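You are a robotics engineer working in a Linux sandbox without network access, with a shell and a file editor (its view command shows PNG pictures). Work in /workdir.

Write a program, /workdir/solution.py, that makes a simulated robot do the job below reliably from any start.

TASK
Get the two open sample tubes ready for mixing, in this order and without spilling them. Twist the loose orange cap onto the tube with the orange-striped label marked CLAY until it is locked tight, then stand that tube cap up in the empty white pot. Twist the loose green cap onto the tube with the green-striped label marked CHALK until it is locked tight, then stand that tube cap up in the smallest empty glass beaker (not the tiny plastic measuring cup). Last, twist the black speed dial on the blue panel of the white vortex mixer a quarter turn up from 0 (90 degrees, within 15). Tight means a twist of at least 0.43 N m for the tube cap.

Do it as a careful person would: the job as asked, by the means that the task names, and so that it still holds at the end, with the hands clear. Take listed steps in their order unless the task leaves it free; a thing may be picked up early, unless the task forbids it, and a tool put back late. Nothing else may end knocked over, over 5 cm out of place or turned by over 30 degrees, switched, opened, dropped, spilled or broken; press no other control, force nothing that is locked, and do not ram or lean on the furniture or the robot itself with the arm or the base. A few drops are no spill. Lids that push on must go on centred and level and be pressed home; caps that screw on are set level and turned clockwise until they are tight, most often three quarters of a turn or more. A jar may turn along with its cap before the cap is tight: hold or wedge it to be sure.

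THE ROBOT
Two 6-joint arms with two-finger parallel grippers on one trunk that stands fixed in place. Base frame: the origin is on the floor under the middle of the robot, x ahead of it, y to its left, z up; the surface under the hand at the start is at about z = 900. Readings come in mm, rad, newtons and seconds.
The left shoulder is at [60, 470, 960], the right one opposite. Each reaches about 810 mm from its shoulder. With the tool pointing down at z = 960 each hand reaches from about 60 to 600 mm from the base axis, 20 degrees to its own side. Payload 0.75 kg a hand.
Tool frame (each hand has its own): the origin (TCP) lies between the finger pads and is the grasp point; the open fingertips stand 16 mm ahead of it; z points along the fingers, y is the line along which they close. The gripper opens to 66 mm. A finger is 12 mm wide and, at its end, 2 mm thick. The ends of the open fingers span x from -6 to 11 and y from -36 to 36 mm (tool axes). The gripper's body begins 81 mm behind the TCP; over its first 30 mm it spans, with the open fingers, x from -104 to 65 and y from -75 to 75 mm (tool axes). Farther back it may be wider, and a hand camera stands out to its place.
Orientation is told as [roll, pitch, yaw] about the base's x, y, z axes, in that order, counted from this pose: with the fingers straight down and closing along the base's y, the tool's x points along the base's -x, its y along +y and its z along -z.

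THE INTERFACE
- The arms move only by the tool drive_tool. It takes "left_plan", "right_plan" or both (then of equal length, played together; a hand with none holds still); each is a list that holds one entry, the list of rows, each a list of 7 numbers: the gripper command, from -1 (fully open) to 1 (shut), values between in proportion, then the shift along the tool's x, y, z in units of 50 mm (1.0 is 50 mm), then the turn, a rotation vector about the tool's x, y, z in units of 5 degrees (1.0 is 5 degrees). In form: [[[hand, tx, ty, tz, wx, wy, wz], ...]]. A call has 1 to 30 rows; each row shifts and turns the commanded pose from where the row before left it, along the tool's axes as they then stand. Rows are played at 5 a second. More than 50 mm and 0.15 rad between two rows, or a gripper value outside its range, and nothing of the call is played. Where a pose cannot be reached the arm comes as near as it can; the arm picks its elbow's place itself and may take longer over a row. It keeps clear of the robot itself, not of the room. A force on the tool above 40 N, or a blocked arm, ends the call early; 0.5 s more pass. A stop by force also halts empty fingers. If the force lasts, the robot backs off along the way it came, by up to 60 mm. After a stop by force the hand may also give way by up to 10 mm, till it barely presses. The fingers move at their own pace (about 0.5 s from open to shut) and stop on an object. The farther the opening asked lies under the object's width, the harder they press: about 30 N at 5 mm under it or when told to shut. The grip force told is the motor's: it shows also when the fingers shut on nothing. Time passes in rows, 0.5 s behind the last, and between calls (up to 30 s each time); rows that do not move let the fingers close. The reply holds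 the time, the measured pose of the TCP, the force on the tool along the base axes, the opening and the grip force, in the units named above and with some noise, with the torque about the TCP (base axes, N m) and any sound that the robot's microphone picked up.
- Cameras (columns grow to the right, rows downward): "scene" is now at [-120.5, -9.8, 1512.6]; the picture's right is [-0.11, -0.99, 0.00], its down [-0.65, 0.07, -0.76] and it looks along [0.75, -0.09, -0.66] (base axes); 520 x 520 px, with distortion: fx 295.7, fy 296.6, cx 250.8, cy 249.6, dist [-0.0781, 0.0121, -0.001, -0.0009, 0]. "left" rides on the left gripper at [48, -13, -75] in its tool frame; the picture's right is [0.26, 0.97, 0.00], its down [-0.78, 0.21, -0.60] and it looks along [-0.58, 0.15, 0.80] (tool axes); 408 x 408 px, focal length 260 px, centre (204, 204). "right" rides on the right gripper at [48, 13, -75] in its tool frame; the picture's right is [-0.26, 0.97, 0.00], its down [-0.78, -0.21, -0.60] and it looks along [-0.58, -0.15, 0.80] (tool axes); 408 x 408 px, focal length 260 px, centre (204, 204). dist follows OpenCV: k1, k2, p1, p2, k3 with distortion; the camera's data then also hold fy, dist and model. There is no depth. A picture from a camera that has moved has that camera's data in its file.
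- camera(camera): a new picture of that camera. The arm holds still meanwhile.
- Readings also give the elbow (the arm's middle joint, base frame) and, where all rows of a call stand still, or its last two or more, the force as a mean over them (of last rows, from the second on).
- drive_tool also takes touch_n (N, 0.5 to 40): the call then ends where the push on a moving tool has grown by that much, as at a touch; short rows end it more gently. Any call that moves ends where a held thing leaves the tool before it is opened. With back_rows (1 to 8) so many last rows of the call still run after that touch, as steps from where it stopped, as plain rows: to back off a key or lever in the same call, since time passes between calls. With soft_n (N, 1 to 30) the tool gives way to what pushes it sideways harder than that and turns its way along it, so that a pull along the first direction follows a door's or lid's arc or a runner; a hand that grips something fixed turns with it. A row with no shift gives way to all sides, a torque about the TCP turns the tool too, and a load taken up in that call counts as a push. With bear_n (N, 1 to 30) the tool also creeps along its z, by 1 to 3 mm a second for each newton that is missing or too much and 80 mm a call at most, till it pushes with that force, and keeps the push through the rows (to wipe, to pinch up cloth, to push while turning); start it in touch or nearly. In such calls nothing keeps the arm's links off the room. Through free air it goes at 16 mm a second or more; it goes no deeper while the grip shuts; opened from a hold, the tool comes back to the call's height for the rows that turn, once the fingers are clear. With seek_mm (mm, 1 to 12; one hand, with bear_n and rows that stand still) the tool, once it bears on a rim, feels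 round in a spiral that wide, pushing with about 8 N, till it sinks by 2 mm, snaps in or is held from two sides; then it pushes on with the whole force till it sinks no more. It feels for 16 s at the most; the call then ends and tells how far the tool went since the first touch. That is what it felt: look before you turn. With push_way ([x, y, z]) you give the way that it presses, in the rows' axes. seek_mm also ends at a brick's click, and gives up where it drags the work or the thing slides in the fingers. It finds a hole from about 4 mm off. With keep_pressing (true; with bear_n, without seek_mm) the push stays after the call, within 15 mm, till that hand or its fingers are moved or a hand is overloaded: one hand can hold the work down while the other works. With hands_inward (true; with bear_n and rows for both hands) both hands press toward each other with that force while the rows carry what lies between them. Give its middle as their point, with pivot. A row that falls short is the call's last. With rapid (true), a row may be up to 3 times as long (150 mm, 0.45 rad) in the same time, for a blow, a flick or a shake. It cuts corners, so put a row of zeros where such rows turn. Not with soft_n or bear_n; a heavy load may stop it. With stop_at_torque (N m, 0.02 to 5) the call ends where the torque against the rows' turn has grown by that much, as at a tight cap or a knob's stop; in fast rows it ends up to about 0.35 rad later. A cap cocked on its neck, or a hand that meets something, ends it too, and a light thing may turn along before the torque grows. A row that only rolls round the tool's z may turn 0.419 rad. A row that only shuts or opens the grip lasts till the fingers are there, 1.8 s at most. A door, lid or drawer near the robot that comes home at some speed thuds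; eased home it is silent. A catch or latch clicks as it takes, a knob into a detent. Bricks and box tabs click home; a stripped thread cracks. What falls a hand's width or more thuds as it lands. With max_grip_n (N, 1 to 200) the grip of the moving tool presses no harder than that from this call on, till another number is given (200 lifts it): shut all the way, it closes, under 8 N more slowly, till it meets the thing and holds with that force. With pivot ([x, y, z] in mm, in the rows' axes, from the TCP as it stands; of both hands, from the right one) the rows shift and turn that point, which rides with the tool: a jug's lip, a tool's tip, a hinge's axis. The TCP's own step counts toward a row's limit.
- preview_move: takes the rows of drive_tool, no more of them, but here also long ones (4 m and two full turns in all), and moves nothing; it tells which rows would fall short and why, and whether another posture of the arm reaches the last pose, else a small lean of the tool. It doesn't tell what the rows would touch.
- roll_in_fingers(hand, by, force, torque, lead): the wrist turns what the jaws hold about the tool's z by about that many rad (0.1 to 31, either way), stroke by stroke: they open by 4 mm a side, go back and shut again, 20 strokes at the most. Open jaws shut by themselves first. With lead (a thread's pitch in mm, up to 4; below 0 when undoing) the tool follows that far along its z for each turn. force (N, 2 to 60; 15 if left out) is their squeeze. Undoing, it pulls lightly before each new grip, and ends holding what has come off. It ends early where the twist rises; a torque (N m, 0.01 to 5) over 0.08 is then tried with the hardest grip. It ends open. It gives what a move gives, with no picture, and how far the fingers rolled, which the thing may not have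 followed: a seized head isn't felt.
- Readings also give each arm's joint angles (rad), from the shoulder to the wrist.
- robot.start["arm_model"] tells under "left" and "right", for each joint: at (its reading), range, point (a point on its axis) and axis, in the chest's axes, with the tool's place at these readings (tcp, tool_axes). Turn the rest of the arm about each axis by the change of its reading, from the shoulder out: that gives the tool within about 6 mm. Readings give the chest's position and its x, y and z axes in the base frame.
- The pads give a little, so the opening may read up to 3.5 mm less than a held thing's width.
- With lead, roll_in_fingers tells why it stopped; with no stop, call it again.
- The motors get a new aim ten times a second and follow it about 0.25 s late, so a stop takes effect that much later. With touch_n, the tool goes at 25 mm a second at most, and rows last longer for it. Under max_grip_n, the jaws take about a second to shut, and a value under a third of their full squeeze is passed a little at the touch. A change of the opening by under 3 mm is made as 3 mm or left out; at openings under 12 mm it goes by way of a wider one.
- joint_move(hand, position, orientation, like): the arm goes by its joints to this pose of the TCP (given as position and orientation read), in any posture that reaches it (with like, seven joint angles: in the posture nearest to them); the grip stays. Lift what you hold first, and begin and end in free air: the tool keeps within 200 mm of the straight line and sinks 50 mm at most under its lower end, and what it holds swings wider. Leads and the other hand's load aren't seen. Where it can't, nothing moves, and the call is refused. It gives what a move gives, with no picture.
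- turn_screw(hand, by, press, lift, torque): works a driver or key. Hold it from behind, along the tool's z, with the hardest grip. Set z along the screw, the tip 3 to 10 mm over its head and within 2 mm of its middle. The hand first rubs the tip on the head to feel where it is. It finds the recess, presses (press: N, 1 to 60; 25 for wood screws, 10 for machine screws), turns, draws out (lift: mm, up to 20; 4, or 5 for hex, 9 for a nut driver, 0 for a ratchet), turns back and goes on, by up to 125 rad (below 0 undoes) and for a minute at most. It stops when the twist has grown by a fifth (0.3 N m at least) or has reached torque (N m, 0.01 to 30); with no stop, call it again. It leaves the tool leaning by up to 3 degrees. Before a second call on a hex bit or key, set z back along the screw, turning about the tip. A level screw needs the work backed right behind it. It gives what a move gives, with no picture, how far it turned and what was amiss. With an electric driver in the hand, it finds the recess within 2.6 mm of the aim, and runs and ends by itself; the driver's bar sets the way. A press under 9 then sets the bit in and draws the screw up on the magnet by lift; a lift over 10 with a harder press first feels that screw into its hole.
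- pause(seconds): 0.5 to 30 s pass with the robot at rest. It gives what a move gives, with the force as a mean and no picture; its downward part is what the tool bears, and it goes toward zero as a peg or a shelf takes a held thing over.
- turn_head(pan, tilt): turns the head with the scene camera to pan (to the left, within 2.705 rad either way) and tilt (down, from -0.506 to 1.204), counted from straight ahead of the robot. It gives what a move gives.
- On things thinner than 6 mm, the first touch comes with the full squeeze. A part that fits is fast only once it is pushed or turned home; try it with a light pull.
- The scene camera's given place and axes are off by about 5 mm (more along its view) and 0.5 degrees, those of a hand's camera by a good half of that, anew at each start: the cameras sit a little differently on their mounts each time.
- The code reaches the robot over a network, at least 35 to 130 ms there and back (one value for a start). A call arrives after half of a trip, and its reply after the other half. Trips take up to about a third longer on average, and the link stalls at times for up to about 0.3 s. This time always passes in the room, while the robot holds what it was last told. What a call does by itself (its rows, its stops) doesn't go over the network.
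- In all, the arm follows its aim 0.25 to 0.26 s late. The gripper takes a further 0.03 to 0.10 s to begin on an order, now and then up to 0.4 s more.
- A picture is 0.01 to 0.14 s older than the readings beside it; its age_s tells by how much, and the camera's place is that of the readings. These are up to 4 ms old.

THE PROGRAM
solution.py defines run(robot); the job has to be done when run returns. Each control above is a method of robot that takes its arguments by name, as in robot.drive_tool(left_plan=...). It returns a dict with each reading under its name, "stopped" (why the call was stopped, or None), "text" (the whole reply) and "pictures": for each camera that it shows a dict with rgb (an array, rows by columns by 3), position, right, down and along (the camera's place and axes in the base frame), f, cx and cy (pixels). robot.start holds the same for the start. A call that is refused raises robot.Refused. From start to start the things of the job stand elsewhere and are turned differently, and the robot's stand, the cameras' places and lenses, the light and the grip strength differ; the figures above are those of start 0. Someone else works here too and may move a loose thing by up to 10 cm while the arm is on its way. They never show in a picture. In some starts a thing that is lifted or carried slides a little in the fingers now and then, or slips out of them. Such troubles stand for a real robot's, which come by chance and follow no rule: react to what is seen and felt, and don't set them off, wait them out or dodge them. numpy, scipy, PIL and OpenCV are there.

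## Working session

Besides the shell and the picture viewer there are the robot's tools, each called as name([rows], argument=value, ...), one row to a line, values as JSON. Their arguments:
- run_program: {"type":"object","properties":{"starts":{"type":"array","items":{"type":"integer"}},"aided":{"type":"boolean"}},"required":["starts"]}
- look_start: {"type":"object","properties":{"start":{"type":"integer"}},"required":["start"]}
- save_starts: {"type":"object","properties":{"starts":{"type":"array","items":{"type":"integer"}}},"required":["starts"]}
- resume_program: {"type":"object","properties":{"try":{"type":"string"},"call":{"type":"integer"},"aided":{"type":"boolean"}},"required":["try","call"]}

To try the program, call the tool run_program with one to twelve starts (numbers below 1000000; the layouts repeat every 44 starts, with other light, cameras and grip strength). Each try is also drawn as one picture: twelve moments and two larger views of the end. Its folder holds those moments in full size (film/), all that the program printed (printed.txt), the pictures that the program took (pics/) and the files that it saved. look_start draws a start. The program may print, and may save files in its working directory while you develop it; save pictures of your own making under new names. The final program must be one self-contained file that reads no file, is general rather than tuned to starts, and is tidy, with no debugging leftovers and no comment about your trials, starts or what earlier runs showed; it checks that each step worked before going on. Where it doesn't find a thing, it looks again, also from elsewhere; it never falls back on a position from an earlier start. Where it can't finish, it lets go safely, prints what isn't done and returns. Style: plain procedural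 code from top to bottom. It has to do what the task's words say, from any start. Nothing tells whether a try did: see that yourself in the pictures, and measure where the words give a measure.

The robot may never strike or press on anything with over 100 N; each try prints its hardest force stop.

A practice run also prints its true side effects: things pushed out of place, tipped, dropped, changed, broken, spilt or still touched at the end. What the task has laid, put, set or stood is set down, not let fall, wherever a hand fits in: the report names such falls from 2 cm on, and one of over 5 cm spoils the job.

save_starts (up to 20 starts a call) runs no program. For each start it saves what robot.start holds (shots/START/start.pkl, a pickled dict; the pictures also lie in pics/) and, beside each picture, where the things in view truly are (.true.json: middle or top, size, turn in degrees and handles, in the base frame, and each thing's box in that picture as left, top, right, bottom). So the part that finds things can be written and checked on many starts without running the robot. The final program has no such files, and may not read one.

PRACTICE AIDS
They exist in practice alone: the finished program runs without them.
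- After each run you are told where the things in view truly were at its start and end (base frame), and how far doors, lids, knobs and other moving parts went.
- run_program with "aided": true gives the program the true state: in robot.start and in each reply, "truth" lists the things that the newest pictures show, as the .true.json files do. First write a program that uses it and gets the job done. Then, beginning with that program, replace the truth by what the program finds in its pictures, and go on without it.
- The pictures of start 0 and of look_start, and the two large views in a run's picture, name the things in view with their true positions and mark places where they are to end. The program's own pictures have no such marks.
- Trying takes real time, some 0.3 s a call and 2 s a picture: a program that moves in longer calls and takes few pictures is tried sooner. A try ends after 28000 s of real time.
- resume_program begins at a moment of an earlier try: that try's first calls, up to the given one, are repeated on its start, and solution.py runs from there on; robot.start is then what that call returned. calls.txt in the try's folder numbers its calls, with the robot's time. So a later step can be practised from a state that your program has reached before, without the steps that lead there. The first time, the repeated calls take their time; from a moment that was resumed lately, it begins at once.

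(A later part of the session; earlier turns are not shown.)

```bash
cd /workdir && sed -n 1,560p solution.py
```

```text
"""Cap two sample tubes, stand them in the pot and the beaker, and set the mixer's dial."""
import warnings
from itertools import product

import cv2
import numpy as np
from scipy.optimize import least_squares
from scipy.spatial import cKDTree
from scipy.spatial.distance import cdist
from scipy.spatial.transform import Rotation

warnings.filterwarnings("ignore", message="Gimbal lock")

# The robot (mm, rad).
HANDS = ("left", "right")
SHOULDER = {"left": np.array([60.0, 470, 960]), "right": np.array([60.0, -470, 960])}
UPPER_ARM, FOREARM, HAND_LENGTH, ELBOW_BEND = 305.85, 300.0, 199.7, 0.196
JOINT_LOW = np.array([-3.0, -1.75, 0.1, -3.0, -1.78, -3.0])
JOINT_HIGH = np.array([3.0, 1.2, 3.0, 3.0, 2.17, 3.0])
JOINT_SENSE = {"left": np.array([-1, 1, 1, -1, 1, -1]), "right": np.ones(6)}
JOINT_DEADBAND = np.array([0.0008, 0.0012, 0.0015, 0.003, 0.003, 0.004])
TOOL_DOWN = np.diag([-1.0, 1.0, -1.0])
FULL_OPENING, OPENING = 66.0, 58.0
FINGER_OUTLINE = np.array([[12.4, 13.6, -6], [9.2, 0, 16], [-1.2, 0, 16], [-11.9, 2.9, -14]])
UP = np.array([0.0, 0.0, 1.0])

# Balls (x, y, z, radius) that enclose an open hand, in its own axes.
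FINGER_BALLS = np.array([[4, 3, 10, 7], [2, 6, -6, 11], [8, 10, -26, 13], [-8, 10, -26, 13],
                         [14, 14, -50, 16], [-14, 14, -50, 16], [0, 14, -72, 18]]) + [0, OPENING / 2, 0, 0]
BODY_BALLS = np.vstack([[[0, y, -95, 20] for y in range(-60, 61, 24)], [[0, 0, z, 42] for z in (-140, -172, -205)],
                        [[51, 13, -87, 17], [51, -13, -87, 17], [-55, 0, -126, 23], [-92, 0, -126, 23]]])
HAND_BALLS = np.vstack([BODY_BALLS, FINGER_BALLS, FINGER_BALLS * [1, -1, 1, 1],
                        [[0, 0, z, 12] for z in (-5, -30, -55)]])

# The things (mm).
TABLE, OVERHEAD = 900.0, 1130.0
JOBS = (("CLAY tube", "orange cap", "pot"), ("CHALK tube", "green cap", "beaker"))
THINGS = ("pot", "orange cap", "green cap", "dial", "CLAY tube", "CHALK tube", "beaker")
SIZES = {"tube": (15, 110), "capped tube": (18, 114), "cap": (18, 12), "pot": (32, 90), "beaker": (28, 71)}
RIM, CAP_SEAT = 110.0, 101.5
DIAL_HEIGHT, DIAL_DIP, DIAL_TURN = 58.0, 0.63, np.pi / 2

state = {}


class Trouble(Exception):
    """A step didn't work as meant."""


def form(name):
    """What a thing is, apart from its colour."""
    return "capped tube" if name in state["capped"] else name.split()[-1]


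# ---------------------------------------------------------------- arm geometry

def turn(axis, angle):
    """Rotation matrix about a unit axis."""
    return Rotation.from_rotvec(np.multiply(axis, angle)).as_matrix()


def turn_y(angle):
    c, s = np.cos(angle), np.sin(angle)
    return np.array([[c, 0, s], [0, 1, 0], [-s, 0, c]])


def turn_z(angle):
    c, s = np.cos(angle), np.sin(angle)
    return np.array([[c, -s, 0], [s, c, 0], [0, 0, 1]])


def rotvec(matrix):
    return Rotation.from_matrix(matrix).as_rotvec()


def unit(v):
    return v / np.linalg.norm(v, axis=-1, keepdims=True)


def at_height(point, z):
    return np.array([point[0], point[1], z], float)


def tool_axes(heading, dip, roll=0.0):
    """Tool pointing along a heading and dipping under the horizon, its camera underneath."""
    return turn_z(heading) @ turn_y(dip + np.pi / 2) @ turn_z(roll)


def other(hand):
    return HANDS[hand == "left"]


def outward(hand, point):
    """Heading from a hand's shoulder to a point."""
    return np.arctan2(point[1] - SHOULDER[hand][1], point[0] - SHOULDER[hand][0])


def span(hand, point):
    """Horizontal distance from a hand's shoulder to a point."""
    return np.hypot(point[1] - SHOULDER[hand][1], point[0] - SHOULDER[hand][0])


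def chain(q):
    """TCP, tool axes and elbow for six joint angles, counted from the shoulder."""
    base = turn_z(q[0])
    elbow = (base @ turn_y(q[1] + ELBOW_BEND))[:, 2] * UPPER_ARM
    forearm = base @ turn_y(q[1] + q[2])
    axes = forearm @ turn_z(q[3]) @ turn_y(q[4]) @ turn_z(q[5])
    return elbow + forearm[:, 2] * FOREARM + axes[:, 2] * HAND_LENGTH, axes, elbow


def shoulder(hand):
    """Where a shoulder truly is."""
    return SHOULDER[hand] + state["errors"][hand]["shoulder"]


def forward(hand, q):
    """TCP, tool axes and elbow in the base frame."""
    point, axes, elbow = chain(q)
    return point + shoulder(hand), axes, elbow + shoulder(hand)


def inverse(hand, point, axes, near=None):
    """Joint angles for a pose (elbow up, wrist nearest to `near`); None if out of reach."""
    wrist = point - axes[:, 2] * HAND_LENGTH - shoulder(hand)
    cosine = (wrist @ wrist - UPPER_ARM ** 2 - FOREARM ** 2) / (2 * UPPER_ARM * FOREARM)
    if abs(cosine) > 0.992:
        return None
    bend = np.arccos(cosine)
    heading = np.arctan2(wrist[1], wrist[0])
    lean = (np.arctan2(np.hypot(wrist[0], wrist[1]), wrist[2])
            - np.arctan2(FOREARM * np.sin(bend), UPPER_ARM + FOREARM * cosine))
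    local = (turn_z(heading) @ turn_y(lean + bend)).T @ axes
    pitch, twist = np.arccos(np.clip(local[2, 2], -1, 1)), np.arctan2(local[1, 2], local[0, 2])
    if abs(twist - (0.0 if near is None else near[3])) > np.pi / 2:
        pitch, twist = -pitch, twist - np.pi * np.sign(twist)
    rest = (turn_z(twist) @ turn_y(pitch)).T @ local
    q = np.array([heading, lean - ELBOW_BEND, bend + ELBOW_BEND,
                  twist, pitch, np.arctan2(rest[1, 0], rest[0, 0])])
    return q if leeway(hand, q) > 0 else None


def leeway(hand, q):
    """The angle that is left to the joint nearest its limit."""
    read = q - state["errors"][hand]["joints"]
    return min((read - JOINT_LOW).min(), (JOINT_HIGH - read).min())


def posture(hand, point, axes, near=None):
    """Joint angles for a pose that has to be within reach."""
    q = inverse(hand, point, axes, near)
    if q is None:
        raise Trouble(f"the {hand} arm can't reach {np.round(point)}")
    return q


def give(q):
    """How far each soft joint sags under gravity, and how far friction makes it trail."""
    angles = np.cumsum([q[1], q[2], q[4]]) + [ELBOW_BEND, 0, 0]
    load = np.sin(angles) @ [0.61, 0.60, 0.20]
    sag = np.array([0, 0.026 * load, 0.006, 0, 0.004 * np.sin(angles[2]), 0])
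    drag = np.array([0.0025, 0.004 + 0.0135 * load, 0.006, 0.0025, 0.0035, 0.0025])
    return sag, drag


# ---------------------------------------------------------------- moving

def call(name, **arguments):
    """Use one control of the robot and keep its readings."""
    try:
        reply = getattr(state["robot"], name)(**arguments)
    except state["robot"].Refused as refusal:
        raise Trouble(f"the robot refused: {refusal}") from None
    if "clock" in reply:
        state["reading"] = reply
    return reply


def as_read(hand):
    """An arm's joint angles, TCP and tool axes as its motors tell them."""
    reading = state["reading"]
    q = np.delete(reading[hand + "_joint angles"], 2) * JOINT_SENSE[hand]
    axes = Rotation.from_euler("xyz", reading[hand + "_orientation"]).as_matrix() @ TOOL_DOWN
    return q, np.array(reading[hand + "_position"], float), axes


def corrected(read, errors):
    """The true TCP and tool axes of an arm whose readings have these errors."""
    q, point, axes = read
    (before, old_axes, _), (after, new_axes, _) = chain(q), chain(q + errors["joints"])
    return point + after - before + errors["shoulder"], new_axes @ old_axes.T @ axes


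def joints(hand):
    """An arm's true joint angles."""
    return as_read(hand)[0] + state["errors"][hand]["joints"]


def pose(hand):
    """A hand's true TCP and tool axes."""
    return corrected(as_read(hand), state["errors"][hand])


def gap(hand):
    return state["reading"][hand + "_finger_gap"]


def rows_between(hand, start, end):
    """The rows that take the commanded pose from start to end."""
    shift, spin = end[0] - start[0], rotvec(start[1].T @ end[1])
    count = int(max(np.linalg.norm(shift) / 48, np.linalg.norm(spin) / 0.145)) + 1
    rows = []
    for k in range(count):
        axes = start[1] @ turn(spin, k / count)
        step = np.r_[axes.T @ shift / 50, np.degrees(spin) / 5] / count
        rows.append([state["grip"][hand]] + step.tolist())
    return rows


def present(hand):
    """The posture that matches an arm's pose, which is read more finely than its joints."""
    q = inverse(hand, *pose(hand), joints(hand))
    return joints(hand) if q is None or abs(q - joints(hand)).max() > 0.02 else q


def drive(hand, postures, **options):
    """Drive through postures, a row each, leading every joint by its error, sag and friction; gives why it stopped."""
    def command(q, way):
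        sag, drag = give(q)
        return chain(q - state["errors"][hand]["joints"] - sag + drag * way)

    q, way = present(hand), state["way"][hand]
    aim, rows, ways = command(q, way), [], []
    for goal in postures:
        moving = abs(goal - q) > JOINT_DEADBAND
        q, way = np.where(moving, goal, q), np.where(moving, np.sign(goal - q), way)
        last, aim = aim, command(q, way)
        rows += rows_between(hand, last, aim)
        ways += [way] * (len(rows) - len(ways))
    for k in range(0, len(rows), 30):
        reply = call("drive_tool", **{hand + "_plan": [rows[k:k + 30]]}, **options)
        if reply["stopped"] or "out of reach" in reply["text"]:
            slacken(hand)
            return reply["stopped"] or "out of reach"
        state["way"][hand] = ways[min(k + 29, len(rows) - 1)]
    return None


def follow(hand, poses, **options):
    """Drive through poses; gives why it stopped."""
    postures = [joints(hand)]
    for point, axes in poses:
        postures.append(posture(hand, point, axes, postures[-1]))
    return drive(hand, postures[1:], **options)


def slacken(hand):
    """Keep in mind that the robot has made the measured pose its commanded one."""
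    sag, drag = give(joints(hand))
    state["way"][hand] = np.clip(sag / drag, -1, 1)


def line(start, end, step=30.0, spin_step=0.11):
    """Poses along a straight line, easing into the last one."""
    spin = rotvec(end[1] @ start[1].T)
    count = max(np.linalg.norm(end[0] - start[0]) / step, np.linalg.norm(spin) / spin_step)
    shares = np.arange(1, int(count) + 2) / (int(count) + 1)
    if count > 0.6:
        shares = np.r_[shares[:-1], 1 - 0.3 * shares[0], 1]
    return [(start[0] + (end[0] - start[0]) * s, turn(spin, s) @ start[1]) for s in shares]


def move(hand, point, axes=None, within=1.5, step=30.0):
    """Go straight to a pose and correct until the readings lie near enough to it."""
    axes = pose(hand)[1] if axes is None else axes
    for attempt in range(5):
        here = pose(hand)
        off = np.linalg.norm(point - here[0])
        askew = np.linalg.norm(rotvec(axes @ here[1].T))
        if off < within and askew < 0.008 + 0.004 * within:
            return
        stopped = follow(hand, line(here, (point, axes), step))
        # In a stretched arm the joints' friction alone can read as a force that stops it.
        if stopped and (attempt or joints(hand)[2] > 0.8):
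            raise Trouble(f"the {hand} hand was stopped: {stopped}")
    if np.linalg.norm(point - pose(hand)[0]) > within + 6:
        raise Trouble(f"the {hand} hand doesn't get to {np.round(point)}")


def lifted(hand, q, share=1.0):
    """A posture a good way higher: lifted about the shoulder or, close to that, straight up."""
    point, axes, _ = forward(hand, q)
    near = span(hand, point - HAND_LENGTH * axes[:, 2]) < 270
    straight = inverse(hand, point + 130 * share * UP, axes, q) if near else None
    return q - [0, 0.3 * share, 0, 0, 0, 0] if straight is None else straight


def arm_balls(hand, q):
    """Balls (x, y, z, radius) that enclose a hand and its forearm."""
    point, axes, elbow = forward(hand, q)
    forearm = elbow + np.outer([0.3, 0.5, 0.7, 0.85], point - HAND_LENGTH * axes[:, 2] - elbow)
    return np.vstack([np.c_[point + HAND_BALLS[:, :3] @ axes.T, HAND_BALLS[:, 3]], np.c_[forearm, [42] * 4]])


def lowest(hand, q):
    """The height of a hand's lowest part."""
    point, axes, _ = forward(hand, q)
    return point[2] + (HAND_BALLS[:, :3] @ axes[2] - HAND_BALLS[:, 3]).min()


def raised(hand, q, height=OVERHEAD):
    """A posture lifted until the hand is high over everything."""
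    while lowest(hand, q) < height:
        q = lifted(hand, q, 0.1)
    return q


def swing(hand, q):
    """Go by the joints to a posture in free air, no lower than the way's ends."""
    state["parked"].discard(hand)
    floor = min(lowest(hand, joints(hand)), lowest(hand, q)) - 12
    # The rows may end early where the wrist passes through straight.
    for _ in range(3):
        postures = [joints(hand)]
        for between in np.linspace(joints(hand), q, 200):
            between = raised(hand, between, floor)
            (point, axes, _), (last_point, last_axes, _) = chain(between), chain(postures[-1])
            if np.linalg.norm(point - last_point) > 36 or np.trace(axes @ last_axes.T) < 1 + 2 * np.cos(0.115):
                postures.append(between)
        stopped = drive(hand, postures[1:] + [q])
        if not stopped and abs(joints(hand) - q).max() < 0.25:
            return
    reposture(hand, q)


def reposture(hand, q):
    """Leave it to the robot to bring an arm into a posture in free air."""
    read = q - state["errors"][hand]["joints"]
    point, axes, _ = chain(read)
    reply = call("joint_move", hand=hand, position=(point + SHOULDER[hand]).tolist(),
                 orientation=Rotation.from_matrix(axes @ TOOL_DOWN).as_euler("xyz").tolist(),
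                 like=np.insert(read * JOINT_SENSE[hand], 2, 0).tolist())
    slacken(hand)
    if reply["stopped"]:
        raise Trouble(f"the {hand} arm was stopped: {reply['stopped']}")


def go_to(hand, point, axes):
    """From high up, swing over a pose and come down to it."""
    swing(hand, raised(hand, posture(hand, point, axes)))
    move(hand, point, axes, within=5)


def rise(hand):
    """Take a hand up over everything, on a straight line or else by its joints."""
    goal = raised(hand, joints(hand))
    try:
        move(hand, *forward(hand, goal)[:2], within=25)
    except Trouble:
        drive(hand, [goal])


def park(*hands):
    """Take hands out of the way of the scene camera and of each other."""
    for hand in hands:
        if hand not in state["parked"]:
            side = 1 if hand == "left" else -1
            swing(hand, inverse(hand, np.array([280, 400 * side, 1200.0]), tool_axes(-0.3 * side, 1.4)))
            state["parked"].add(hand)


def set_grip(hand, opening, **options):
    """Ask for an opening in mm; 0 shuts the fingers."""
    state["grip"][hand] = float(np.clip(1 - 2 * opening / FULL_OPENING, -1, 1))
    row = [state["grip"][hand], 0, 0, 0, 0, 0, 0]
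    call("drive_tool", **{hand + "_plan": [[row]]}, **options)


# ---------------------------------------------------------------- pictures

def view_of(picture):
    """A picture with its camera's place, axes and lens, and its colours on a log scale."""
    colours = np.log(np.asarray(picture["rgb"], np.float32) + 12)
    return {"place": np.array(picture["position"], float),
            "axes": np.array([picture["right"], picture["down"], picture["along"]], float).T,
            "focal": np.array([picture["f"], picture.get("fy", picture["f"])], float),
            "centre": np.array([picture["cx"], picture["cy"]], float),
            "dist": picture.get("dist"), "colours": colours, "grey": colours.mean(2),
            "open": np.pad(np.ones(np.subtract(colours.shape[:2], 4), np.float32), 2)}


def project(view, points):
    """Pixels of points in the base frame."""
    local = (points - view["place"]) @ view["axes"]
    flat = local[..., :2] / np.maximum(local[..., 2:], 1.0)
    if view["dist"] is not None:
        k1, k2, p1, p2, k3 = view["dist"]
        r2 = (flat ** 2).sum(-1, keepdims=True)
        gain = 1 + r2 * (k1 + r2 * (k2 + r2 * k3)) + 2 * (flat @ [[p2], [p1]])
        flat = flat * gain + r2 * [p2, p1]
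    return view["centre"] + view["focal"] * flat


def sample(image, pixels):
    """Interpolated values of an image at an array of pixels."""
    flat = pixels.reshape(-1, 2).astype(np.float32)
    padded = np.resize(flat, (len(flat) // 1024 + 1, 1024, 2))
    values = cv2.remap(image, padded, None, cv2.INTER_LINEAR, borderMode=cv2.BORDER_REPLICATE)
    return values.reshape(-1, *image.shape[2:])[:len(flat)].reshape(pixels.shape[:-1] + image.shape[2:])


def hues(view):
    """Brightness, redness and blueness of each pixel, relative to the white things in the picture."""
    low, high = np.percentile(view["grey"][view["open"] > 0], [70, 95])
    white = np.median(view["colours"][(view["grey"] >= low) & (view["grey"] <= high)], 0)
    return (view["colours"] - white) @ np.float32([[1 / 3, 1, 0], [1 / 3, -1, -1], [1 / 3, 0, 1]])


def finger_corners(hand):
    """The corners of both fingers' outlines in the base frame, as the readings place them."""
    point, axes = pose(hand)
    corners = (FINGER_OUTLINE + [0, gap(hand) / 2, 0]) * np.array([[[1, -1, 1]], [[1, 1, 1]]])
    return point + corners @ axes.T


def aimed(view, errors):
    """A hand camera's view with the place and axes that it truly has, given its arm's errors."""
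    point, axes = corrected(view["read"], errors)
    axes = axes @ turn(errors["aim"], 1)
    return dict(view, place=point + axes @ (view["mount"] + errors["eye"]), axes=axes @ view["facing"])


def look(hand):
    """Take a picture with a hand's camera, and mask the fingers out."""
    view = view_of(call("camera", camera=hand)["pictures"][hand])
    _, point, axes = view["read"] = as_read(hand)
    view["mount"], view["facing"] = (view["place"] - point) @ axes, axes.T @ view["axes"]
    view = aimed(view, state["errors"][hand])
    hidden = np.zeros(view["open"].shape, np.uint8)
    for back, tip, heel, root in project(view, finger_corners(hand)):
        wedge = [tip + 600 * unit(back - tip), tip, heel, heel + 600 * unit(root - heel)]
        cv2.fillPoly(hidden, [np.round(wedge).astype(np.int32)], 1)
    view["open"] *= 1 - cv2.dilate(hidden, np.ones((7, 7), np.uint8))
    return view


# ---------------------------------------------------------------- fitting the outlines of round things

def ring(height, radius, start, end, pieces, kind):
    """Pieces of a circle. Its near half runs from -1 to 1, its far half from 1 to 3."""
    marks = np.linspace(start, end, pieces + 1)
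    return [(height, height, radius, radius, a, b, *kind) for a, b in zip(marks, marks[1:])]


def flanks(low, high, low_radius, high_radius, pieces, kind):
    """Pieces of the two sides of a round thing's silhouette."""
    heights, radii = np.linspace(low, high, pieces + 1), np.linspace(low_radius, high_radius, pieces + 1)
    left = [(heights[k], heights[k + 1], radii[k], radii[k + 1], 1, 1, *kind) for k in range(pieces)]
    return left + [(b, a, s, r, -1, -1, *kind) for a, b, r, s, *_ in left]


def puck(low, high, radius):
    """The outline of a dark disc, seen from above."""
    return (ring(high, radius, 1, 3, 8, DARKER) + flanks(low, high, radius, radius, 1, DARKER)
            + ring(low, radius, -1, 1, 8, DARKER))


def outline(view, shape, feet, axes):
    """Pixels along the pieces of a shape's outline, for each of many poses."""
    shares = np.linspace(0, 1, 7)
    height, radius, mark = (shape[:, k, None] + (shape[:, k + 1] - shape[:, k])[:, None] * shares for k in (0, 2, 4))
    toward = view["place"] - feet
    toward = toward - axes * (toward * axes).sum(1, keepdims=True)
    distance = np.linalg.norm(toward, axis=1)[:, None, None]
    graze = np.arccos(np.minimum(1.1 * radius.max() / distance, 0.98))
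    angle = graze * np.clip(mark, -1, 1) + (np.pi - graze) * np.maximum(mark - 1, 0)
    frame = np.stack([unit(toward), np.cross(axes, unit(toward)), axes], 1)
    local = np.stack(np.broadcast_arrays(radius * np.cos(angle), radius * np.sin(angle), height), -1)
    return project(view, feet[:, None, None] + local @ frame[:, None]).astype(np.float32)


def relief(view, blur):
    """The picture's fine detail, scaled so that faint and strong edges count alike."""
    detail = cv2.GaussianBlur(view["grey"], (0, 0), blur) - cv2.GaussianBlur(view["grey"], (0, 0), 2.5 * blur + 0.5)
    detail *= view["open"]
    grain = np.median(abs(detail[view["open"] > 0]))
    return detail / np.sqrt(cv2.GaussianBlur(detail ** 2, (0, 0), 2 * blur + 1) + (3 * grain + 0.001) ** 2)


def evidence(view, detail, width, shape, feet, axes):
    """How well the picture shows a shape in each of many poses, up to 1.

    An edge counts if it runs along a whole piece of the outline."""
    pixels = outline(view, shape, feet, axes)
    along = np.diff(pixels, axis=2)
    length = np.linalg.norm(along, axis=-1) + 1e-6
    middles = pixels[:, :, :-1] + along / 2
    outward_step = along[..., ::-1] * np.float32([-width, width]) / length[..., None]
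    inside, on, outside = (sample(detail, middles + k * outward_step) for k in (-1, 0, 1))
    steps, dark_lines = (outside - inside) / 2, (outside + inside) / 3 - on / 1.5
    step, dark_line = steps.mean(2), dark_lines.mean(2)
    strength = shape[:, 6] * step + shape[:, 7] * dark_line + shape[:, 8] * np.hypot(step, dark_line)
    steadiness = (step ** 2 + dark_line ** 2) / ((steps ** 2 + dark_lines ** 2).mean(2) + 1e-4)
    weight = np.sqrt(length.sum(2))
    return (weight * steadiness * np.tanh(strength)).sum(1) / weight.sum(1)


def climb(score, start, spread, rounds=10):
    """Maximise a score of many parameters by sampling in a shrinking cloud."""
    random = np.random.default_rng(0)
    best, cloud = np.array(start, float), np.diag(np.square(spread))
    for _ in range(rounds):
        tries = np.vstack([best, random.multivariate_normal(best, cloud, 200)])
        elite = tries[np.argsort(-score(tries))[:18]]
        best, cloud = elite.mean(0), 0.25 * cloud + 1.1 * np.cov(elite.T)
    return best, score(best[None])[0]


def fit_shape(view, name, guess, reach, rise=2.5, lean=0.02, axis=UP):
    """Find a round thing within reach of a guess, with its height and lean a little in doubt.

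    Gives the score, the thing's foot and its axis."""
    shape = SHAPES[name]
    middle = shape[:, :2].mean()
    prior, doubt = np.r_[guess + middle * axis, 0, 0], np.array([0.7 * reach, 0.7 * reach, rise, lean, lean])
    pixel = np.linalg.norm(prior[:3] - view["place"]) / view["focal"][0]
    soft, sharp = (view, relief(view, 1.3), 2.2), (view, relief(view, 0.7), 1.2)

    def placed(poses):
        axes = unit(axis + np.c_[poses[:, 3:], 0 * poses[:, 0]])
        return poses[:, :3] - middle * axes, axes

    def score(poses, picture=sharp):
        return evidence(*picture, shape, *placed(poses)) - 0.012 * (((poses - prior) / doubt) ** 2).sum(1)

    random, batches = np.random.default_rng(0), 1 + int((reach / pixel / 20) ** 2)
    count = 1000 * batches
    tries = prior + doubt * np.c_[random.uniform(-1.4, 1.4, (count, 2)), random.normal(0, 0.7, (count, 3))]
    rough = np.concatenate([score(batch, soft) for batch in np.split(tries, batches)])
    spread, fits = np.r_[3 * pixel, 3 * pixel, 0.5 * doubt[2:]], []
    for _, start in peaks(rough, tries, 5 * pixel, min(batches + 1, 4)):
        start = climb(lambda poses: score(poses, soft), start, spread, 5)[0]
        fits.append(climb(score, start, 0.5 * spread))
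    best, value = max(fits, key=lambda fit: fit[1])
    feet, axes = placed(best[None])
    return value, feet[0], axes[0]


def peaks(scores, places, apart, count):
    """The best-scored places, no two close together."""
    best = []
    while len(best) < count and len(scores):
        top = scores.argmax()
        best.append((scores[top], places[top]))
        far = np.linalg.norm(places[:, :2] - places[top, :2], axis=1) > apart
        scores, places = scores[far], places[far]
    return best


DARKER, BRIGHTER, DARK_LINE, ANY_EDGE = (1.5, 0, 0), (-1.5, 0, 0), (0, 1.5, 0), (0, 0, 1.8)
```

```bash
cd /workdir && sed -n 561,1090p solution.py
```

```text
TUBE_FOOT = flanks(0, 40, 12.3, 13, 2, BRIGHTER) + ring(0, 12.3, -1, 1, 3, BRIGHTER)
SHAPES = {
    "tube": (flanks(0, RIM, 13, 14.2, 7, ANY_EDGE) + ring(0, 13, -1, 1, 3, ANY_EDGE)
             + ring(RIM, 14.1, 1, 3, 3, ANY_EDGE) + ring(55, 12.3, -1, 3, 4, DARKER)),
    "distant tube": (ring(RIM, 14.1, 1, 3, 2, ANY_EDGE) + flanks(55, RIM, 13.5, 14, 2, ANY_EDGE)
                     + ring(55, 12, 1, 3, 2, DARKER) + flanks(0, 55, 13, 13.5, 2, DARKER)
                     + ring(0, 13, -1, 1, 2, DARKER)),
    "cap": puck(0, 12, 17.8),
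    "capped tube": puck(CAP_SEAT, CAP_SEAT + 12, 17.8) + TUBE_FOOT,
    "dial": puck(-17, 0, 13.85),
    "rim": flanks(80, RIM, 13.9, 14.0, 2, ANY_EDGE) + ring(RIM, 14.6, -1, 1, 10, DARKER),
    "cap from below": (ring(-0.8, 15.0, -1, 1, 8, BRIGHTER) + flanks(-0.8, 11.2, 17.8, 17.8, 2, ANY_EDGE)
                       + ring(-0.8, 17.8, -1, 1, 6, ANY_EDGE) + ring(11.2, 17.8, -1, 1, 6, ANY_EDGE)),
    "pot": ring(90, 29.3, -1, 3, 12, DARKER) + ring(0, 28, -1, 1, 3, ANY_EDGE) + flanks(5, 85, 28, 31, 2, ANY_EDGE),
    "rim of pot": ring(90, 29.3, -1, 1, 2, DARKER) + ring(90, 29.3, 1, 3, 14, DARKER),
    "distant pot": ring(90, 27, -1, 3, 8, DARKER) + ring(0, 29, -1, 1, 3, DARKER) + flanks(5, 85, 29, 31, 2, ANY_EDGE),
    "beaker": (ring(70, 26.2, -1, 1, 10, DARK_LINE) + ring(70, 26.4, 1, 1.3, 1, DARK_LINE)
               + ring(70, 26.4, 1.3, 2.7, 3, ANY_EDGE) + ring(70, 26.4, 2.7, 3, 1, DARK_LINE)),
    "rim of beaker": ring(70, 26.2, -1, 1, 2, DARK_LINE) + ring(70, 26.2, 1, 3, 14, DARK_LINE),
    "distant beaker": ring(70, 26.5, -1, 1, 4, DARK_LINE) + flanks(5, 70, 23, 24, 2, DARK_LINE),
}
SHAPES = {name: np.array(pieces) for name, pieces in SHAPES.items()}

# The least score at which a thing counts as seen.
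SURE = {"tube": 0.31, "rim": 0.2, "cap from below": 0.25, "capped tube": 0.3, "cap": 0.55, "pot": 0.42,
        "rim of pot": 0.17, "beaker": 0.27, "rim of beaker": 0.13, "dial": 0.38, "pattern": 0.4}


# ---------------------------------------------------------------- matching painted things

def circle(centre, radius, across=np.eye(3)[:2], count=12):
    """Points round a circle in the plane of two directions."""
    angles = np.arange(count) * 2 * np.pi / count
    return centre + radius * np.c_[np.cos(angles), np.sin(angles)] @ across


def on_panel(spots, depth=17.0):
    """Points given leftward and upward on the mixer's panel, from the table under its knob's face."""
    spots = np.reshape(spots, (-1, 2))
    return DIAL_HEIGHT * UP + spots @ PANEL[:2] + depth * PANEL[2]


def cap_pattern(paint, low):
    """The paints on and round a cap whose lower edge is at a height."""
    return [(paint, circle((low + 12) * UP, 5)), (paint, circle((low + 9) * UP, 13)),
            ("white", circle((low + 6) * UP, 30))]


def painted(hue, paint):
    """How closely each pixel matches a paint, from 0 to 1."""
    return np.exp(-0.5 * (((hue - np.float32(PAINTS[paint])) / np.float32([0.3, 0.15, 0.15])) ** 2).sum(-1))


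def resemblance(view, hue, kind, feet):
    """How well the picture shows a kind's pattern of paints at each of many places, from 0 to 1."""
    shares = [sample(painted(hue, paint), project(view, feet[:, None] + points)).mean(1)
              for paint, points in PATTERNS[kind]]
    return np.prod(shares, 0) ** (1 / len(shares))


PAINTS = {"orange": (-0.65, 0.58, -0.55), "green": (-0.7, -0.57, -0.42), "blue": (-0.72, -0.28, 0.19),
          "black": (-1.25, 0, 0.04), "white": (-0.1, 0, 0)}
PANEL = np.array([[0, 1, 0], [np.sin(DIAL_DIP), 0, np.cos(DIAL_DIP)], [np.cos(DIAL_DIP), 0, -np.sin(DIAL_DIP)]])
PATTERNS = {
    "orange cap": cap_pattern("orange", 0), "CLAY tube": cap_pattern("orange", CAP_SEAT),
    "green cap": cap_pattern("green", 0), "CHALK tube": cap_pattern("green", CAP_SEAT),
    "dial": [("black", on_panel(circle(0, 8, np.eye(2)), 0)),
             ("blue", on_panel([(y, z) for y in (-21, 22, 66) for z in (-20, -10, 0, 10)])),
             ("white", on_panel([(y, z) for y in (-15, 5, 25, 45, 65) for z in (-35, 36)]))],
}


# ---------------------------------------------------------------- calibrating the arms
# The joints' readings are off by degrees, the shoulders and cameras by millimetres.
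# Pictures of the two caps from many postures tell by how much.

MARKS = ("orange cap", "green cap")
DOUBTS = {"joints": np.array([0.025, 0.006, 0.006, 0.06, 0.05, 0.05]), "shoulder": np.array([8.0, 5, 2]),
          "aim": np.full(3, 0.005), "eye": np.full(3, 1.2)}


def find_fingertips(hand, view):
    """Correct the place of a hand's camera by the fingertips, if they show clearly against the table."""
    corners = finger_corners(hand)
    along = np.diff(corners, axis=1)[:, :, None]
    points = corners[:, :-1, None] + np.linspace(0.1, 0.9, 6)[:, None] * along
    shift = np.zeros(3)
    for reach in (22, 14, 8, 4):
        pixels = project(view, points - shift)
        normals = unit(project(view, points - shift + 0.01 * along) - pixels) @ [[0, 1], [-1, 0]]
        normals[0] *= -1
        offsets = np.arange(-reach, reach + 0.1, 0.25)
        across = pixels[..., None, :] + normals[..., None, :] * offsets[:, None]
        rise = np.gradient(sample(cv2.GaussianBlur(np.exp(view["grey"]), (0, 0), 0.7), across), axis=-1)
        edges = pixels + normals * offsets[rise.argmax(-1)][..., None]
        fit = least_squares(lambda s: ((project(view, points - s) - edges) * normals).sum(-1).ravel(),
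                            shift, loss="soft_l1")
        shift = fit.x
    if np.mean(abs(fit.fun) < 1) >= 0.9:
        state["errors"][hand]["eye"] = state["errors"][hand]["eye"] + shift @ pose(hand)[1]


def viewpoints(hand, marks, count):
    """A round of widely differing postures, high over the bench, from which a hand's camera has marks in view."""
    view, (point, axes) = look(hand), pose(hand)
    find_fingertips(hand, view)
    clear, options = cv2.erode(view["open"], disc(26)), []
    low, high = [-0.5, -0.8, 0.75, -1.2, 0.2, -2.7], [0.5, 0.6, 1.9, 1.2, 1.9, 2.7]
    tries = np.random.default_rng(count).uniform(low, high, (12000, 6))
    for q in tries + [outward(hand, marks.mean(0)), 0, 0, 0, 0, 0]:
        there, turned, _ = forward(hand, q)
        if (there[2] < 1210 and 180 < there[0] < 520 and abs(there[1] - 0.3 * SHOULDER[hand][1]) < 290
                and turned[2, 2] < -0.2 and lowest(hand, q) > OVERHEAD - 35
                and sample(clear, project(view, point + (marks - there) @ turned @ axes.T)).min() > 0.5):
            options.append(q)
    if len(options) < count:
        raise Trouble(f"the {hand} hand can't get the caps into view")
    options, chosen = np.array(options), [0]
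    apart = cdist(options * [2, 2, 2, 1, 1, 0.4], options * [2, 2, 2, 1, 1, 0.4])
    while len(chosen) < count:
        chosen.append(apart[chosen].min(0).argmax())
    return sorted(options[chosen], key=lambda q: q[5])


def tour(hand, marks, count):
    """Pictures of the marks from several postures, as pairs of hand and view."""
    views = []
    for q in viewpoints(hand, marks, count):
        swing(hand, q)
        views.append((hand, look(hand)))
    park(hand)
    return views


def sight_marks(views, marks, errors):
    """Where the marks show: (hand, view, number of the mark, pixel) for each sighting."""
    sightings = []
    for (hand, view), (number, name) in product(views, enumerate(MARKS)):
        view = aimed(view, errors[hand])
        for _, lead in leads_in(view, name, marks[number], 110)[:1]:
            score, foot, axis = fit_shape(view, "cap", lead, 8, rise=15, lean=0.06)
            if score > SURE["cap"]:
                sightings.append((hand, view, number, project(view, foot + 6 * axis)))
    return sightings


def fit_errors(sightings, marks):
    """The errors of both arms that best explain the sightings, and by how many pixels they miss each."""
    def unpacked(x):
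        parts = [dict(zip(DOUBTS, np.split(half, [6, 9, 12]))) for half in x[:30].reshape(2, 15)]
        errors = {hand: {kind: state["errors"][hand][kind] + part[kind] * DOUBTS[kind] for kind in DOUBTS}
                  for hand, part in zip(HANDS, parts)}
        return errors, marks + np.c_[1.5 * x[30:].reshape(2, 2), [6, 6]]

    def misses(x):
        errors, places = unpacked(x)
        return np.reshape([project(aimed(view, errors[hand]), places[number]) - pixel
                           for hand, view, number, pixel in sightings], (-1, 2))

    x = np.zeros(34)
    for loss, grain in (("soft_l1", 3.0), ("cauchy", 1.0), ("cauchy", 0.4)):
        x = least_squares(lambda x: np.r_[misses(x).ravel() / grain, x], x, loss=loss, f_scale=2.5, max_nfev=15).x
    return unpacked(x)[0], np.linalg.norm(misses(x), axis=1)


def calibrate():
    """Find the arms' errors, so that both hands and the scene camera agree on where things are."""
    for count in (8, 9, 12):
        state["places"].clear()
        survey(MARKS)
        marks = np.array([state["places"][name] for name in MARKS])
        views, errors = tour("left", marks, count) + tour("right", marks, count), state["errors"]
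        # Where large errors spoil too many sightings, the first estimate helps with a second.
        for _ in range(2):
            sightings = sight_marks(views, marks, errors)
            errors, misses = fit_errors(sightings, marks)
            agreeing = [sighting[0] for sighting, miss in zip(sightings, misses) if miss < 1.5]
            if min(map(agreeing.count, HANDS)) >= 1.5 * count:
                state["errors"] = errors
                return
    raise Trouble("the hands' pictures of the caps don't agree")


# ---------------------------------------------------------------- surveying the bench

CELL = 5.0
GRID = np.stack(np.meshgrid(np.arange(100, 900, CELL), np.arange(-800, 800, CELL), [TABLE], indexing="ij"), -1)[:, :, 0]
LOOKOUTS = [(x, y, TABLE) for y in (-300, -100, 100, 300) for x in (640, 430)]    # a search pattern over the bench


def disc(radius):
    return cv2.getStructuringElement(cv2.MORPH_ELLIPSE, (2 * radius + 1,) * 2)


def bare_table(view):
    """Mask of the pixels that show the bare table top."""
    ahead = np.round(project(view, GRID[50:100, 100:220].reshape(-1, 3)))
    colours = cv2.GaussianBlur(view["colours"], (0, 0), 0.9)
    detail = (colours - cv2.GaussianBlur(view["colours"], (0, 0), 2.0)).mean(2)
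    rough = np.sqrt(cv2.GaussianBlur(detail ** 2, (0, 0), 1.2))
    usual = np.median(sample(colours, ahead), 0)
    plain = ((rough < 0.003 + 2 * np.median(sample(rough, ahead)))
             & (abs((colours - usual).mean(2)) < 0.35) & (np.ptp(colours - usual, axis=2) < 0.08))
    plain = cv2.morphologyEx(plain.astype(np.uint8), cv2.MORPH_OPEN, disc(2))
    labels = cv2.connectedComponents(plain, connectivity=4)[1].astype(np.float32)
    bare = (labels == np.bincount(sample(labels, ahead).astype(int))[1:].argmax() + 1).astype(np.float32)
    return cv2.dilate(bare, disc(2))


def silhouette(view, name, margin):
    """Mask of the pixels that a thing covers, with a margin in mm."""
    radius, height = SIZES[form(name)]
    foot = state["places"][name]
    hull = project(view, np.vstack([circle(foot, radius + margin), circle(foot + height * UP, radius + margin)]))
    return cv2.fillConvexPoly(np.zeros(view["grey"].shape, np.uint8), cv2.convexHull(hull.astype(np.int32)), 1) > 0


def leads_in(view, kind, around=np.array([500.0, 0, TABLE]), reach=560):
    """The places within reach where a picture best shows a kind of thing, with their scores."""
    offsets = np.meshgrid(np.arange(-reach, reach, 4.0), np.arange(-reach, reach, 2.5), [0])
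    feet = around + np.stack(offsets, -1).reshape(-1, 3)
    feet = feet[(feet[:, 0] > state["edge"]) & (np.minimum(span("left", feet.T), span("right", feet.T)) < 800)]
    feet = feet[sample(view["open"], project(view, feet + 10 * UP)) > 0.5]
    hue = hues(view)
    if kind in PATTERNS:
        middle = cv2.dilate(painted(hue, PATTERNS[kind][0][0]), disc(2))
        feet = feet[sample(middle, project(view, feet + PATTERNS[kind][0][1].mean(0))) > 0.3]
        return peaks(resemblance(view, hue, kind, feet), feet, 40, 3) if len(feet) else []
    pale = cv2.GaussianBlur(hue[..., 0], (0, 0), 1.5)
    feet = feet[sample(pale, project(view, feet + 15 * UP)) > -0.55]
    shape = SHAPES["distant " + kind if view["dist"] is not None else kind]
    detail, width = (relief(view, 0.6), 1.1) if view["dist"] is not None else (relief(view, 1.3), 2.2)
    scores = [evidence(view, detail, width, shape, part, 0 * part + UP) for part in np.array_split(feet, 40)]
    return peaks(np.concatenate(scores), feet, 40, 8)


def warmth(view, foot):
    """Above 0 for the orange stripe and brown clay in a tube, below 0 for the green stripe and white chalk."""
    redness = cv2.GaussianBlur(hues(view)[..., 1], (0, 0), 0.9)
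    around = np.median(sample(redness, project(view, circle(foot + 10 * UP, 28))))
    label = np.vstack([circle(foot + height * UP, 13.7, count=48) for height in range(40, 80, 2)])
    bottom = np.vstack([circle(foot + height * UP, radius) for height in (3, 8, 13) for radius in (3, 6, 9)])
    label, bottom = (sample(redness, project(view, points)) - around for points in (label, bottom))
    return np.clip(label.max() + label.min(), -0.1, 0.1) + np.clip(2.5 * np.median(bottom), -0.05, 0.1)


def lidded(view, kind, foot):
    """Whether a vessel has a coloured lid, or a beaker a dark one, in place of an open mouth."""
    brightness, *tint = np.median(sample(hues(view), project(view, circle(foot + (SIZES[kind][1] - 8) * UP, 8))), 0)
    return np.linalg.norm(tint) > 0.25 or (kind == "beaker" and brightness < -0.6)


def inspect(place, side=1):
    """A slanting picture of a place on the table, from the nearer hand and from one side or the other."""
    hand = min(HANDS, key=lambda h: span(h, place))
    veer = side * (0.3 if hand == "left" else -0.3)
    if span(hand, place) > 520 or (side < 0 and span(hand, place) > 450):
        axes = tool_axes(outward(hand, place) + veer, 0.6, np.pi)
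        point = at_height(place, 1125) - max(165, span(hand, place) - 560) * unit(at_height(axes[:, 2], 0))
    else:
        axes = tool_axes(outward(hand, place), np.pi / 2, 0 if side > 0 else 0.8)
        point = at_height(place, 1125) + np.clip(span(hand, place) - 200, 40, 130) * axes[:, 0]
    park(other(hand))
    go_to(hand, point, axes)
    view = look(hand)
    rise(hand)
    return view


def one_sided(view, foot, axis):
    """Whether what looks like a tube is only the straight edge of something else."""
    sides = np.split(np.array(flanks(0, RIM, 13, 14.2, 7, ANY_EDGE)), 2)
    return min(evidence(view, relief(view, 0.7), 1.2, side, foot[None], axis[None])[0] for side in sides) < 0.3


def confirm(kind, lead, side):
    """Look closely at a lead; gives the thing's place and warmth, or None if it is something else."""
    view = inspect(lead, side)
    if kind in PATTERNS:
        score, foot = (leads_in(view, kind, lead, 45) or [(0, lead)])[0]
        seen = score > SURE["pattern"]
    else:
        score, foot, axis = fit_shape(view, kind, lead, 26)
        seen = (score > SURE[kind] and not lidded(view, kind, foot)
                and not (kind == "tube" and one_sided(view, foot, axis)))
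    return (at_height(foot, TABLE), warmth(view, foot)) if seen else None


def find(kind, missing, scene):
    """Find the missing things of a kind: follow up the scene picture's leads, then search the bench."""
    def count_near(place, places, within=32):
        return sum(np.linalg.norm(place - each) < within for each in places)

    found, tried, taken = [], [], list(state["places"].values())
    for lookout in [None] + LOOKOUTS:
        if len(found) == len(missing):
            break
        view = scene if lookout is None else inspect(np.array(lookout))
        for score, lead in leads_in(view, kind)[:5]:
            if len(found) == len(missing) or score < 0.27 or count_near(lead, taken) or count_near(lead, tried) > 1:
                continue
            if kind.endswith("cap") and score > 0.6:
                thing = fit_shape(view, "cap", lead, 6, rise=0.3, lean=0.003)[1], 0
            else:
                thing = confirm(kind, lead, -1 if count_near(lead, tried) else 1)
            tried.append(lead)
            if thing and not count_near(thing[0], taken, 45):
                found.append(thing)
                taken.append(thing[0])
    if len(found) < len(missing):
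        raise Trouble("can't find the " + " and the ".join(missing))
    if len(found) > 1 and abs(found[0][1] - found[1][1]) < 0.1:
        found = [(place, warm + (confirm(kind, place, -1) or (place, 0))[1]) for place, warm in found]
    for name, (place, _) in zip(missing, sorted(found, key=lambda thing: -thing[1])):
        state["places"][name] = place


def map_clutter(view, bare):
    """Points that fill what else may stand on the table, as high as the scene picture allows."""
    hidden = (bare < 0.5).astype(np.uint8)
    for name in state["places"]:
        if name != "dial":
            hidden[silhouette(view, name, 18)] = 0
    hidden = cv2.morphologyEx(hidden, cv2.MORPH_OPEN, disc(3)).astype(np.float32)
    columns, points = GRID[::2, ::2].reshape(-1, 3), []
    columns = columns[columns[:, 0] > state["edge"] + 20]
    for height in range(0, 105, 10):
        columns = columns[sample(hidden, project(view, columns + height * UP)) > 0.5]
        points.append(columns + height * UP)
    return np.vstack(points)


def survey(names=THINGS):
    """Park the hands, bring the places of things up to date and map the clutter."""
    park(*HANDS)
    pictures = [call("camera", camera="scene")["pictures"]["scene"] for _ in range(2)]
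    scene = view_of(dict(pictures[0], rgb=np.mean([picture["rgb"] for picture in pictures], 0)))
    bare, detail = bare_table(scene), relief(scene, 0.9)
    state["edge"] = GRID[np.argmax(sample(bare, project(scene, GRID[:, 100:220])).mean(1) > 0.5), 0, 0]
    wanted = [name for name in names if name not in state["done"]]
    for name in wanted:
        if name in state["places"] and name in state["looks"]:
            area = silhouette(scene, name, 3)
            if np.corrcoef(detail[area], state["looks"][name][area])[0, 1] < 0.6:
                del state["places"][name]
    kinds = {name: "tube" if form(name) == "tube" else name for name in wanted if name not in state["places"]}
    for kind in dict.fromkeys(kinds.values()):
        find(kind, [name for name in kinds if kinds[name] == kind], scene)
    state["looks"] = {name: detail for name in wanted if name != "dial"}
    state["clutter"] = cKDTree(map_clutter(scene, bare))
    park(*HANDS)


# ---------------------------------------------------------------- planning
# A stance is (hand, veer, dip, roll): the tool heads `veer` off the line from its shoulder.
# A route is a list of poses (point, axes) joined by straight lines.
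# An errand is (thing, stance, spot): a carry that has to come first, or None.

ENOUGH_ROOM = 22.0
HOPELESS = 100.0
NOWHERE = np.array([3000.0, 0, TABLE])
GRASPS = {"cap": (6.5, 12), "tube": (92, 0), "capped tube": (107.5, 3)}    # height, distance ahead of the TCP
HOLD_HEIGHT, HOLD_DIP = 68.0, 0.08
VEERS = (0.3, -0.3, 0.55, -0.55, 0.8, -0.8)
FINE_VEERS = (0.3, -0.3, 0.2, -0.2, 0.4, -0.4, 0.1, -0.1, 0.5, -0.5, 0.65, -0.65, 0.8, -0.8)
ROLLS = tuple(sorted(np.arange(-2.75, 2.8, 0.25), key=abs))


def axes_at(stance, point):
    """The tool's axes in a stance at a point."""
    hand, veer, dip, roll = stance
    return tool_axes(outward(hand, point) + veer, dip, roll)


def grasp_pose(name, stance, place, back=0.0, lift=0.0):
    """The pose that grasps a thing at a place, drawn back along the tool or lifted."""
    height, ahead = GRASPS[form(name)]
    axes = axes_at(stance, place)
    return place + (height + lift) * UP - (ahead + back) * axes[:, 2], axes


def reach_route(name, stance, place):
    """The two poses to look at a thing from, and the grasp."""
    if stance[2] < 1.5:
        return [grasp_pose(name, stance, place, back) for back in (150, 70, 0)]
    drawn_in = place + unit(at_height(SHOULDER[stance[0]] - place, 0)) * max(0, span(stance[0], place) - 505)
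    return [grasp_pose(name, stance, spot, back) for spot, back in ((drawn_in, 115), (place, 30), (place, 0))]


def hold_pose(stance, place, back=0.0, lift=0.0):
    """The pose that holds a tube from the side, drawn back or lifted."""
    axes = axes_at(stance, place)
    return place + (HOLD_HEIGHT + lift) * UP - back * unit(at_height(axes[:, 2], 0)), axes


def watch_pose(hand, place):
    """The pose from which a hand sees a tube past the cap that it holds."""
    axes = tool_axes(outward(hand, place), 1.1)
    return at_height(place, 1110) - 75 * unit(at_height(axes[:, 2], 0)), axes


def deliver_route(tube, stance, vessel, place):
    """From where the hand looks at a vessel, over its mouth, down into it and back along the tool."""
    above = grasp_pose(tube, stance, place, lift=SIZES[vessel][1] + 16)
    before = above[0] - 65 * unit(at_height(above[1][:, 2], 0)), above[1]
    return [before, above, grasp_pose(tube, stance, place, lift=4), grasp_pose(tube, stance, place, 45, 10)]


def thing_balls(name, foot):
    """Balls that enclose a standing thing."""
    radius, height = SIZES[form(name)]
    heights = np.linspace(height - 0.8 * radius, min(height - 0.8 * radius, radius), 5)
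    return np.c_[foot + np.outer(heights, UP), [1.1 * radius] * 5]


def things_but(*names):
    """Balls that enclose all loose things of the job but the named ones."""
    return np.vstack([thing_balls(name, foot) for name, foot in state["places"].items()
                      if name not in names + ("dial",)])


def room(hand, route, obstacles, load=None, bare=True):
    """Least margin in mm that an arm keeps along a route: to things, to the table and to its own limits.

    An empty hand comes down onto the route from high up."""
    q, least, balls = None, ENOUGH_ROOM, []
    for point, axes in route:
        last, q = q, inverse(hand, point, axes, q)
        if q is None or (last is not None and abs(q - last).max() > 1.3):
            return -ENOUGH_ROOM
        wrist = point - HAND_LENGTH * axes[:, 2] - shoulder(hand)
        wrist_bend = np.sign(q[4]) * (q[4] - np.array([0, state["errors"][hand]["joints"][4]]))
        least = min(least, 1.7 * (598 - np.linalg.norm(wrist)), (np.hypot(*wrist[:2]) - 130) / 3,
                    150 * min(leeway(hand, q), wrist_bend.min() - 0.05))
        if load:
            height, ahead = GRASPS[form(load)]
            balls.append(np.vstack([arm_balls(hand, q), thing_balls(load, point + ahead * axes[:, 2] - height * UP)]))
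        else:
            balls += [arm_balls(hand, posture) for posture in ([lifted(hand, q), q] if last is None else [q])]
    bodies = np.array(balls)[:, :len(BODY_BALLS)]
    least = min(least, (bodies[..., 2] - bodies[..., 3]).min() - TABLE + 14)
    balls = np.vstack([np.linspace(a, b, int(abs(a - b).max() / 20) + 2).reshape(-1, 4)
                       for a, b in zip(balls, balls[1:])])
    balls = balls[balls[:, 2] - balls[:, 3] < (obstacles[:, 2] + obstacles[:, 3]).max() + ENOUGH_ROOM]
    if least < 0 or not len(balls):
        return least
    apart = cdist(balls[:, :3], obstacles[:, :3]) - obstacles[:, 3] - balls[:, 3:]
    clutter = (state["clutter"].query(balls[:, :3], distance_upper_bound=60)[0] - balls[:, 3]).min() if bare else np.inf
    return min(least, apart.min(), clutter + 10 if clutter > 0 else 10 + 0.3 * clutter)


def cramp(*margins):
    """The cost of working with so little room."""
    return (ENOUGH_ROOM - min(margins)) ** 2 / 20 + HOPELESS * (min(margins) < 0)


def cheapest(options, cost, enough=0.5):
    """The cheapest of some options, listed by preference, and its cost."""
    best = (None, np.inf)
    for rank, option in enumerate(options):
        if best[1] < 0.1 * rank + enough:
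            break
        best = min(best, (option, cost(option) + 0.1 * rank), key=lambda pair: pair[1])
    return best


def cheaper(*plans):
    """The cheapest of some plans that begin with their cost."""
    return min(plans, key=lambda plan: plan[0])


def supposing(name, spot, plan, *arguments):
    """What a plan would be if a thing stood at a spot."""
    place, state["places"][name] = state["places"][name], spot
    result = plan(*arguments)
    state["places"][name] = place
    return result


def carrying_cost(place, spot):
    """The cost of taking a tube to another spot, even with all the room."""
    return 0 if spot is place else 10 + np.linalg.norm(spot - place) / 40


def plan_errand(name, spot):
    """The cheapest way to carry a thing low over the table to a spot: (cost, errand)."""
    ends, others = (state["places"][name], spot), things_but(name)

    def cost(stance):
        total = cramp(room(stance[0], [grasp_pose(name, stance, end, lift=18) for end in ends], others, name))
        for end in ends:
            if total < HOPELESS:
                total = max(total, cramp(room(stance[0], reach_route(name, stance, end), others)))
        return total

    dips = (1.25, 1.0) if form(name) == "cap" else (0.9, 0.7, 0.5)
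    stance, total = cheapest([(hand, veer, dip, np.pi) for dip in dips for hand in HANDS for veer in VEERS
                              if max(span(hand, end) for end in ends) < 585 + 200 * np.cos(dip)], cost)
    return total, (name, stance, spot)


def plan_fetch(cap, place, capper, others):
    """The best stance for taking a cap from straight above, and its cost."""
    stances = [(capper, 0.0, np.pi / 2, roll) for roll in ROLLS if span(capper, place) < 570]
    return cheapest(stances, lambda stance: cramp(room(capper, reach_route(cap, stance, place), others)))


def plan_hold(tube, cap, spot, capper):
    """The best stance for holding a tube at a spot while the other hand twists, and its cost."""
    holder, others, watching = other(capper), things_but(tube, cap), inverse(capper, *watch_pose(capper, spot))
    if span(capper, spot) > 505 or span(holder, spot) > 780 or watching is None:
        return None, np.inf
    rolled = [axes_at((capper, 0, np.pi / 2, roll), spot) for roll in (-1.6, -0.8, 0, 0.8)]
    twisting = min(room(capper, [(spot + height * UP, axes) for height in (150, 116)], others) for axes in rolled)
    others = np.vstack([others, arm_balls(capper, watching)])

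    def cost(stance):
        return cramp(twisting, room(holder, [hold_pose(stance, spot, 65, 12), hold_pose(stance, spot, -14)], others))

    return cheapest([(holder, veer, HOLD_DIP, 0.0) for veer in (0.0,) + VEERS], cost)


def free_spots(name):
    """Other spots on the bare table where a thing could be put, nearest first."""
    spots = np.array([[x, y, TABLE] for x in np.arange(state["edge"] + 55, 600, 25) for y in range(-350, 351, 25)])
    others = things_but(name)
    apart = (cdist(spots[:, :2], others[:, :2]) - others[:, 3]).min(1)
    ways = np.linalg.norm(spots - state["places"][name], axis=1)
    free = (apart > 55) & (ways > 10) & (state["clutter"].query(spots)[0] > 45)
    return spots[free][np.argsort(ways[free])]
```

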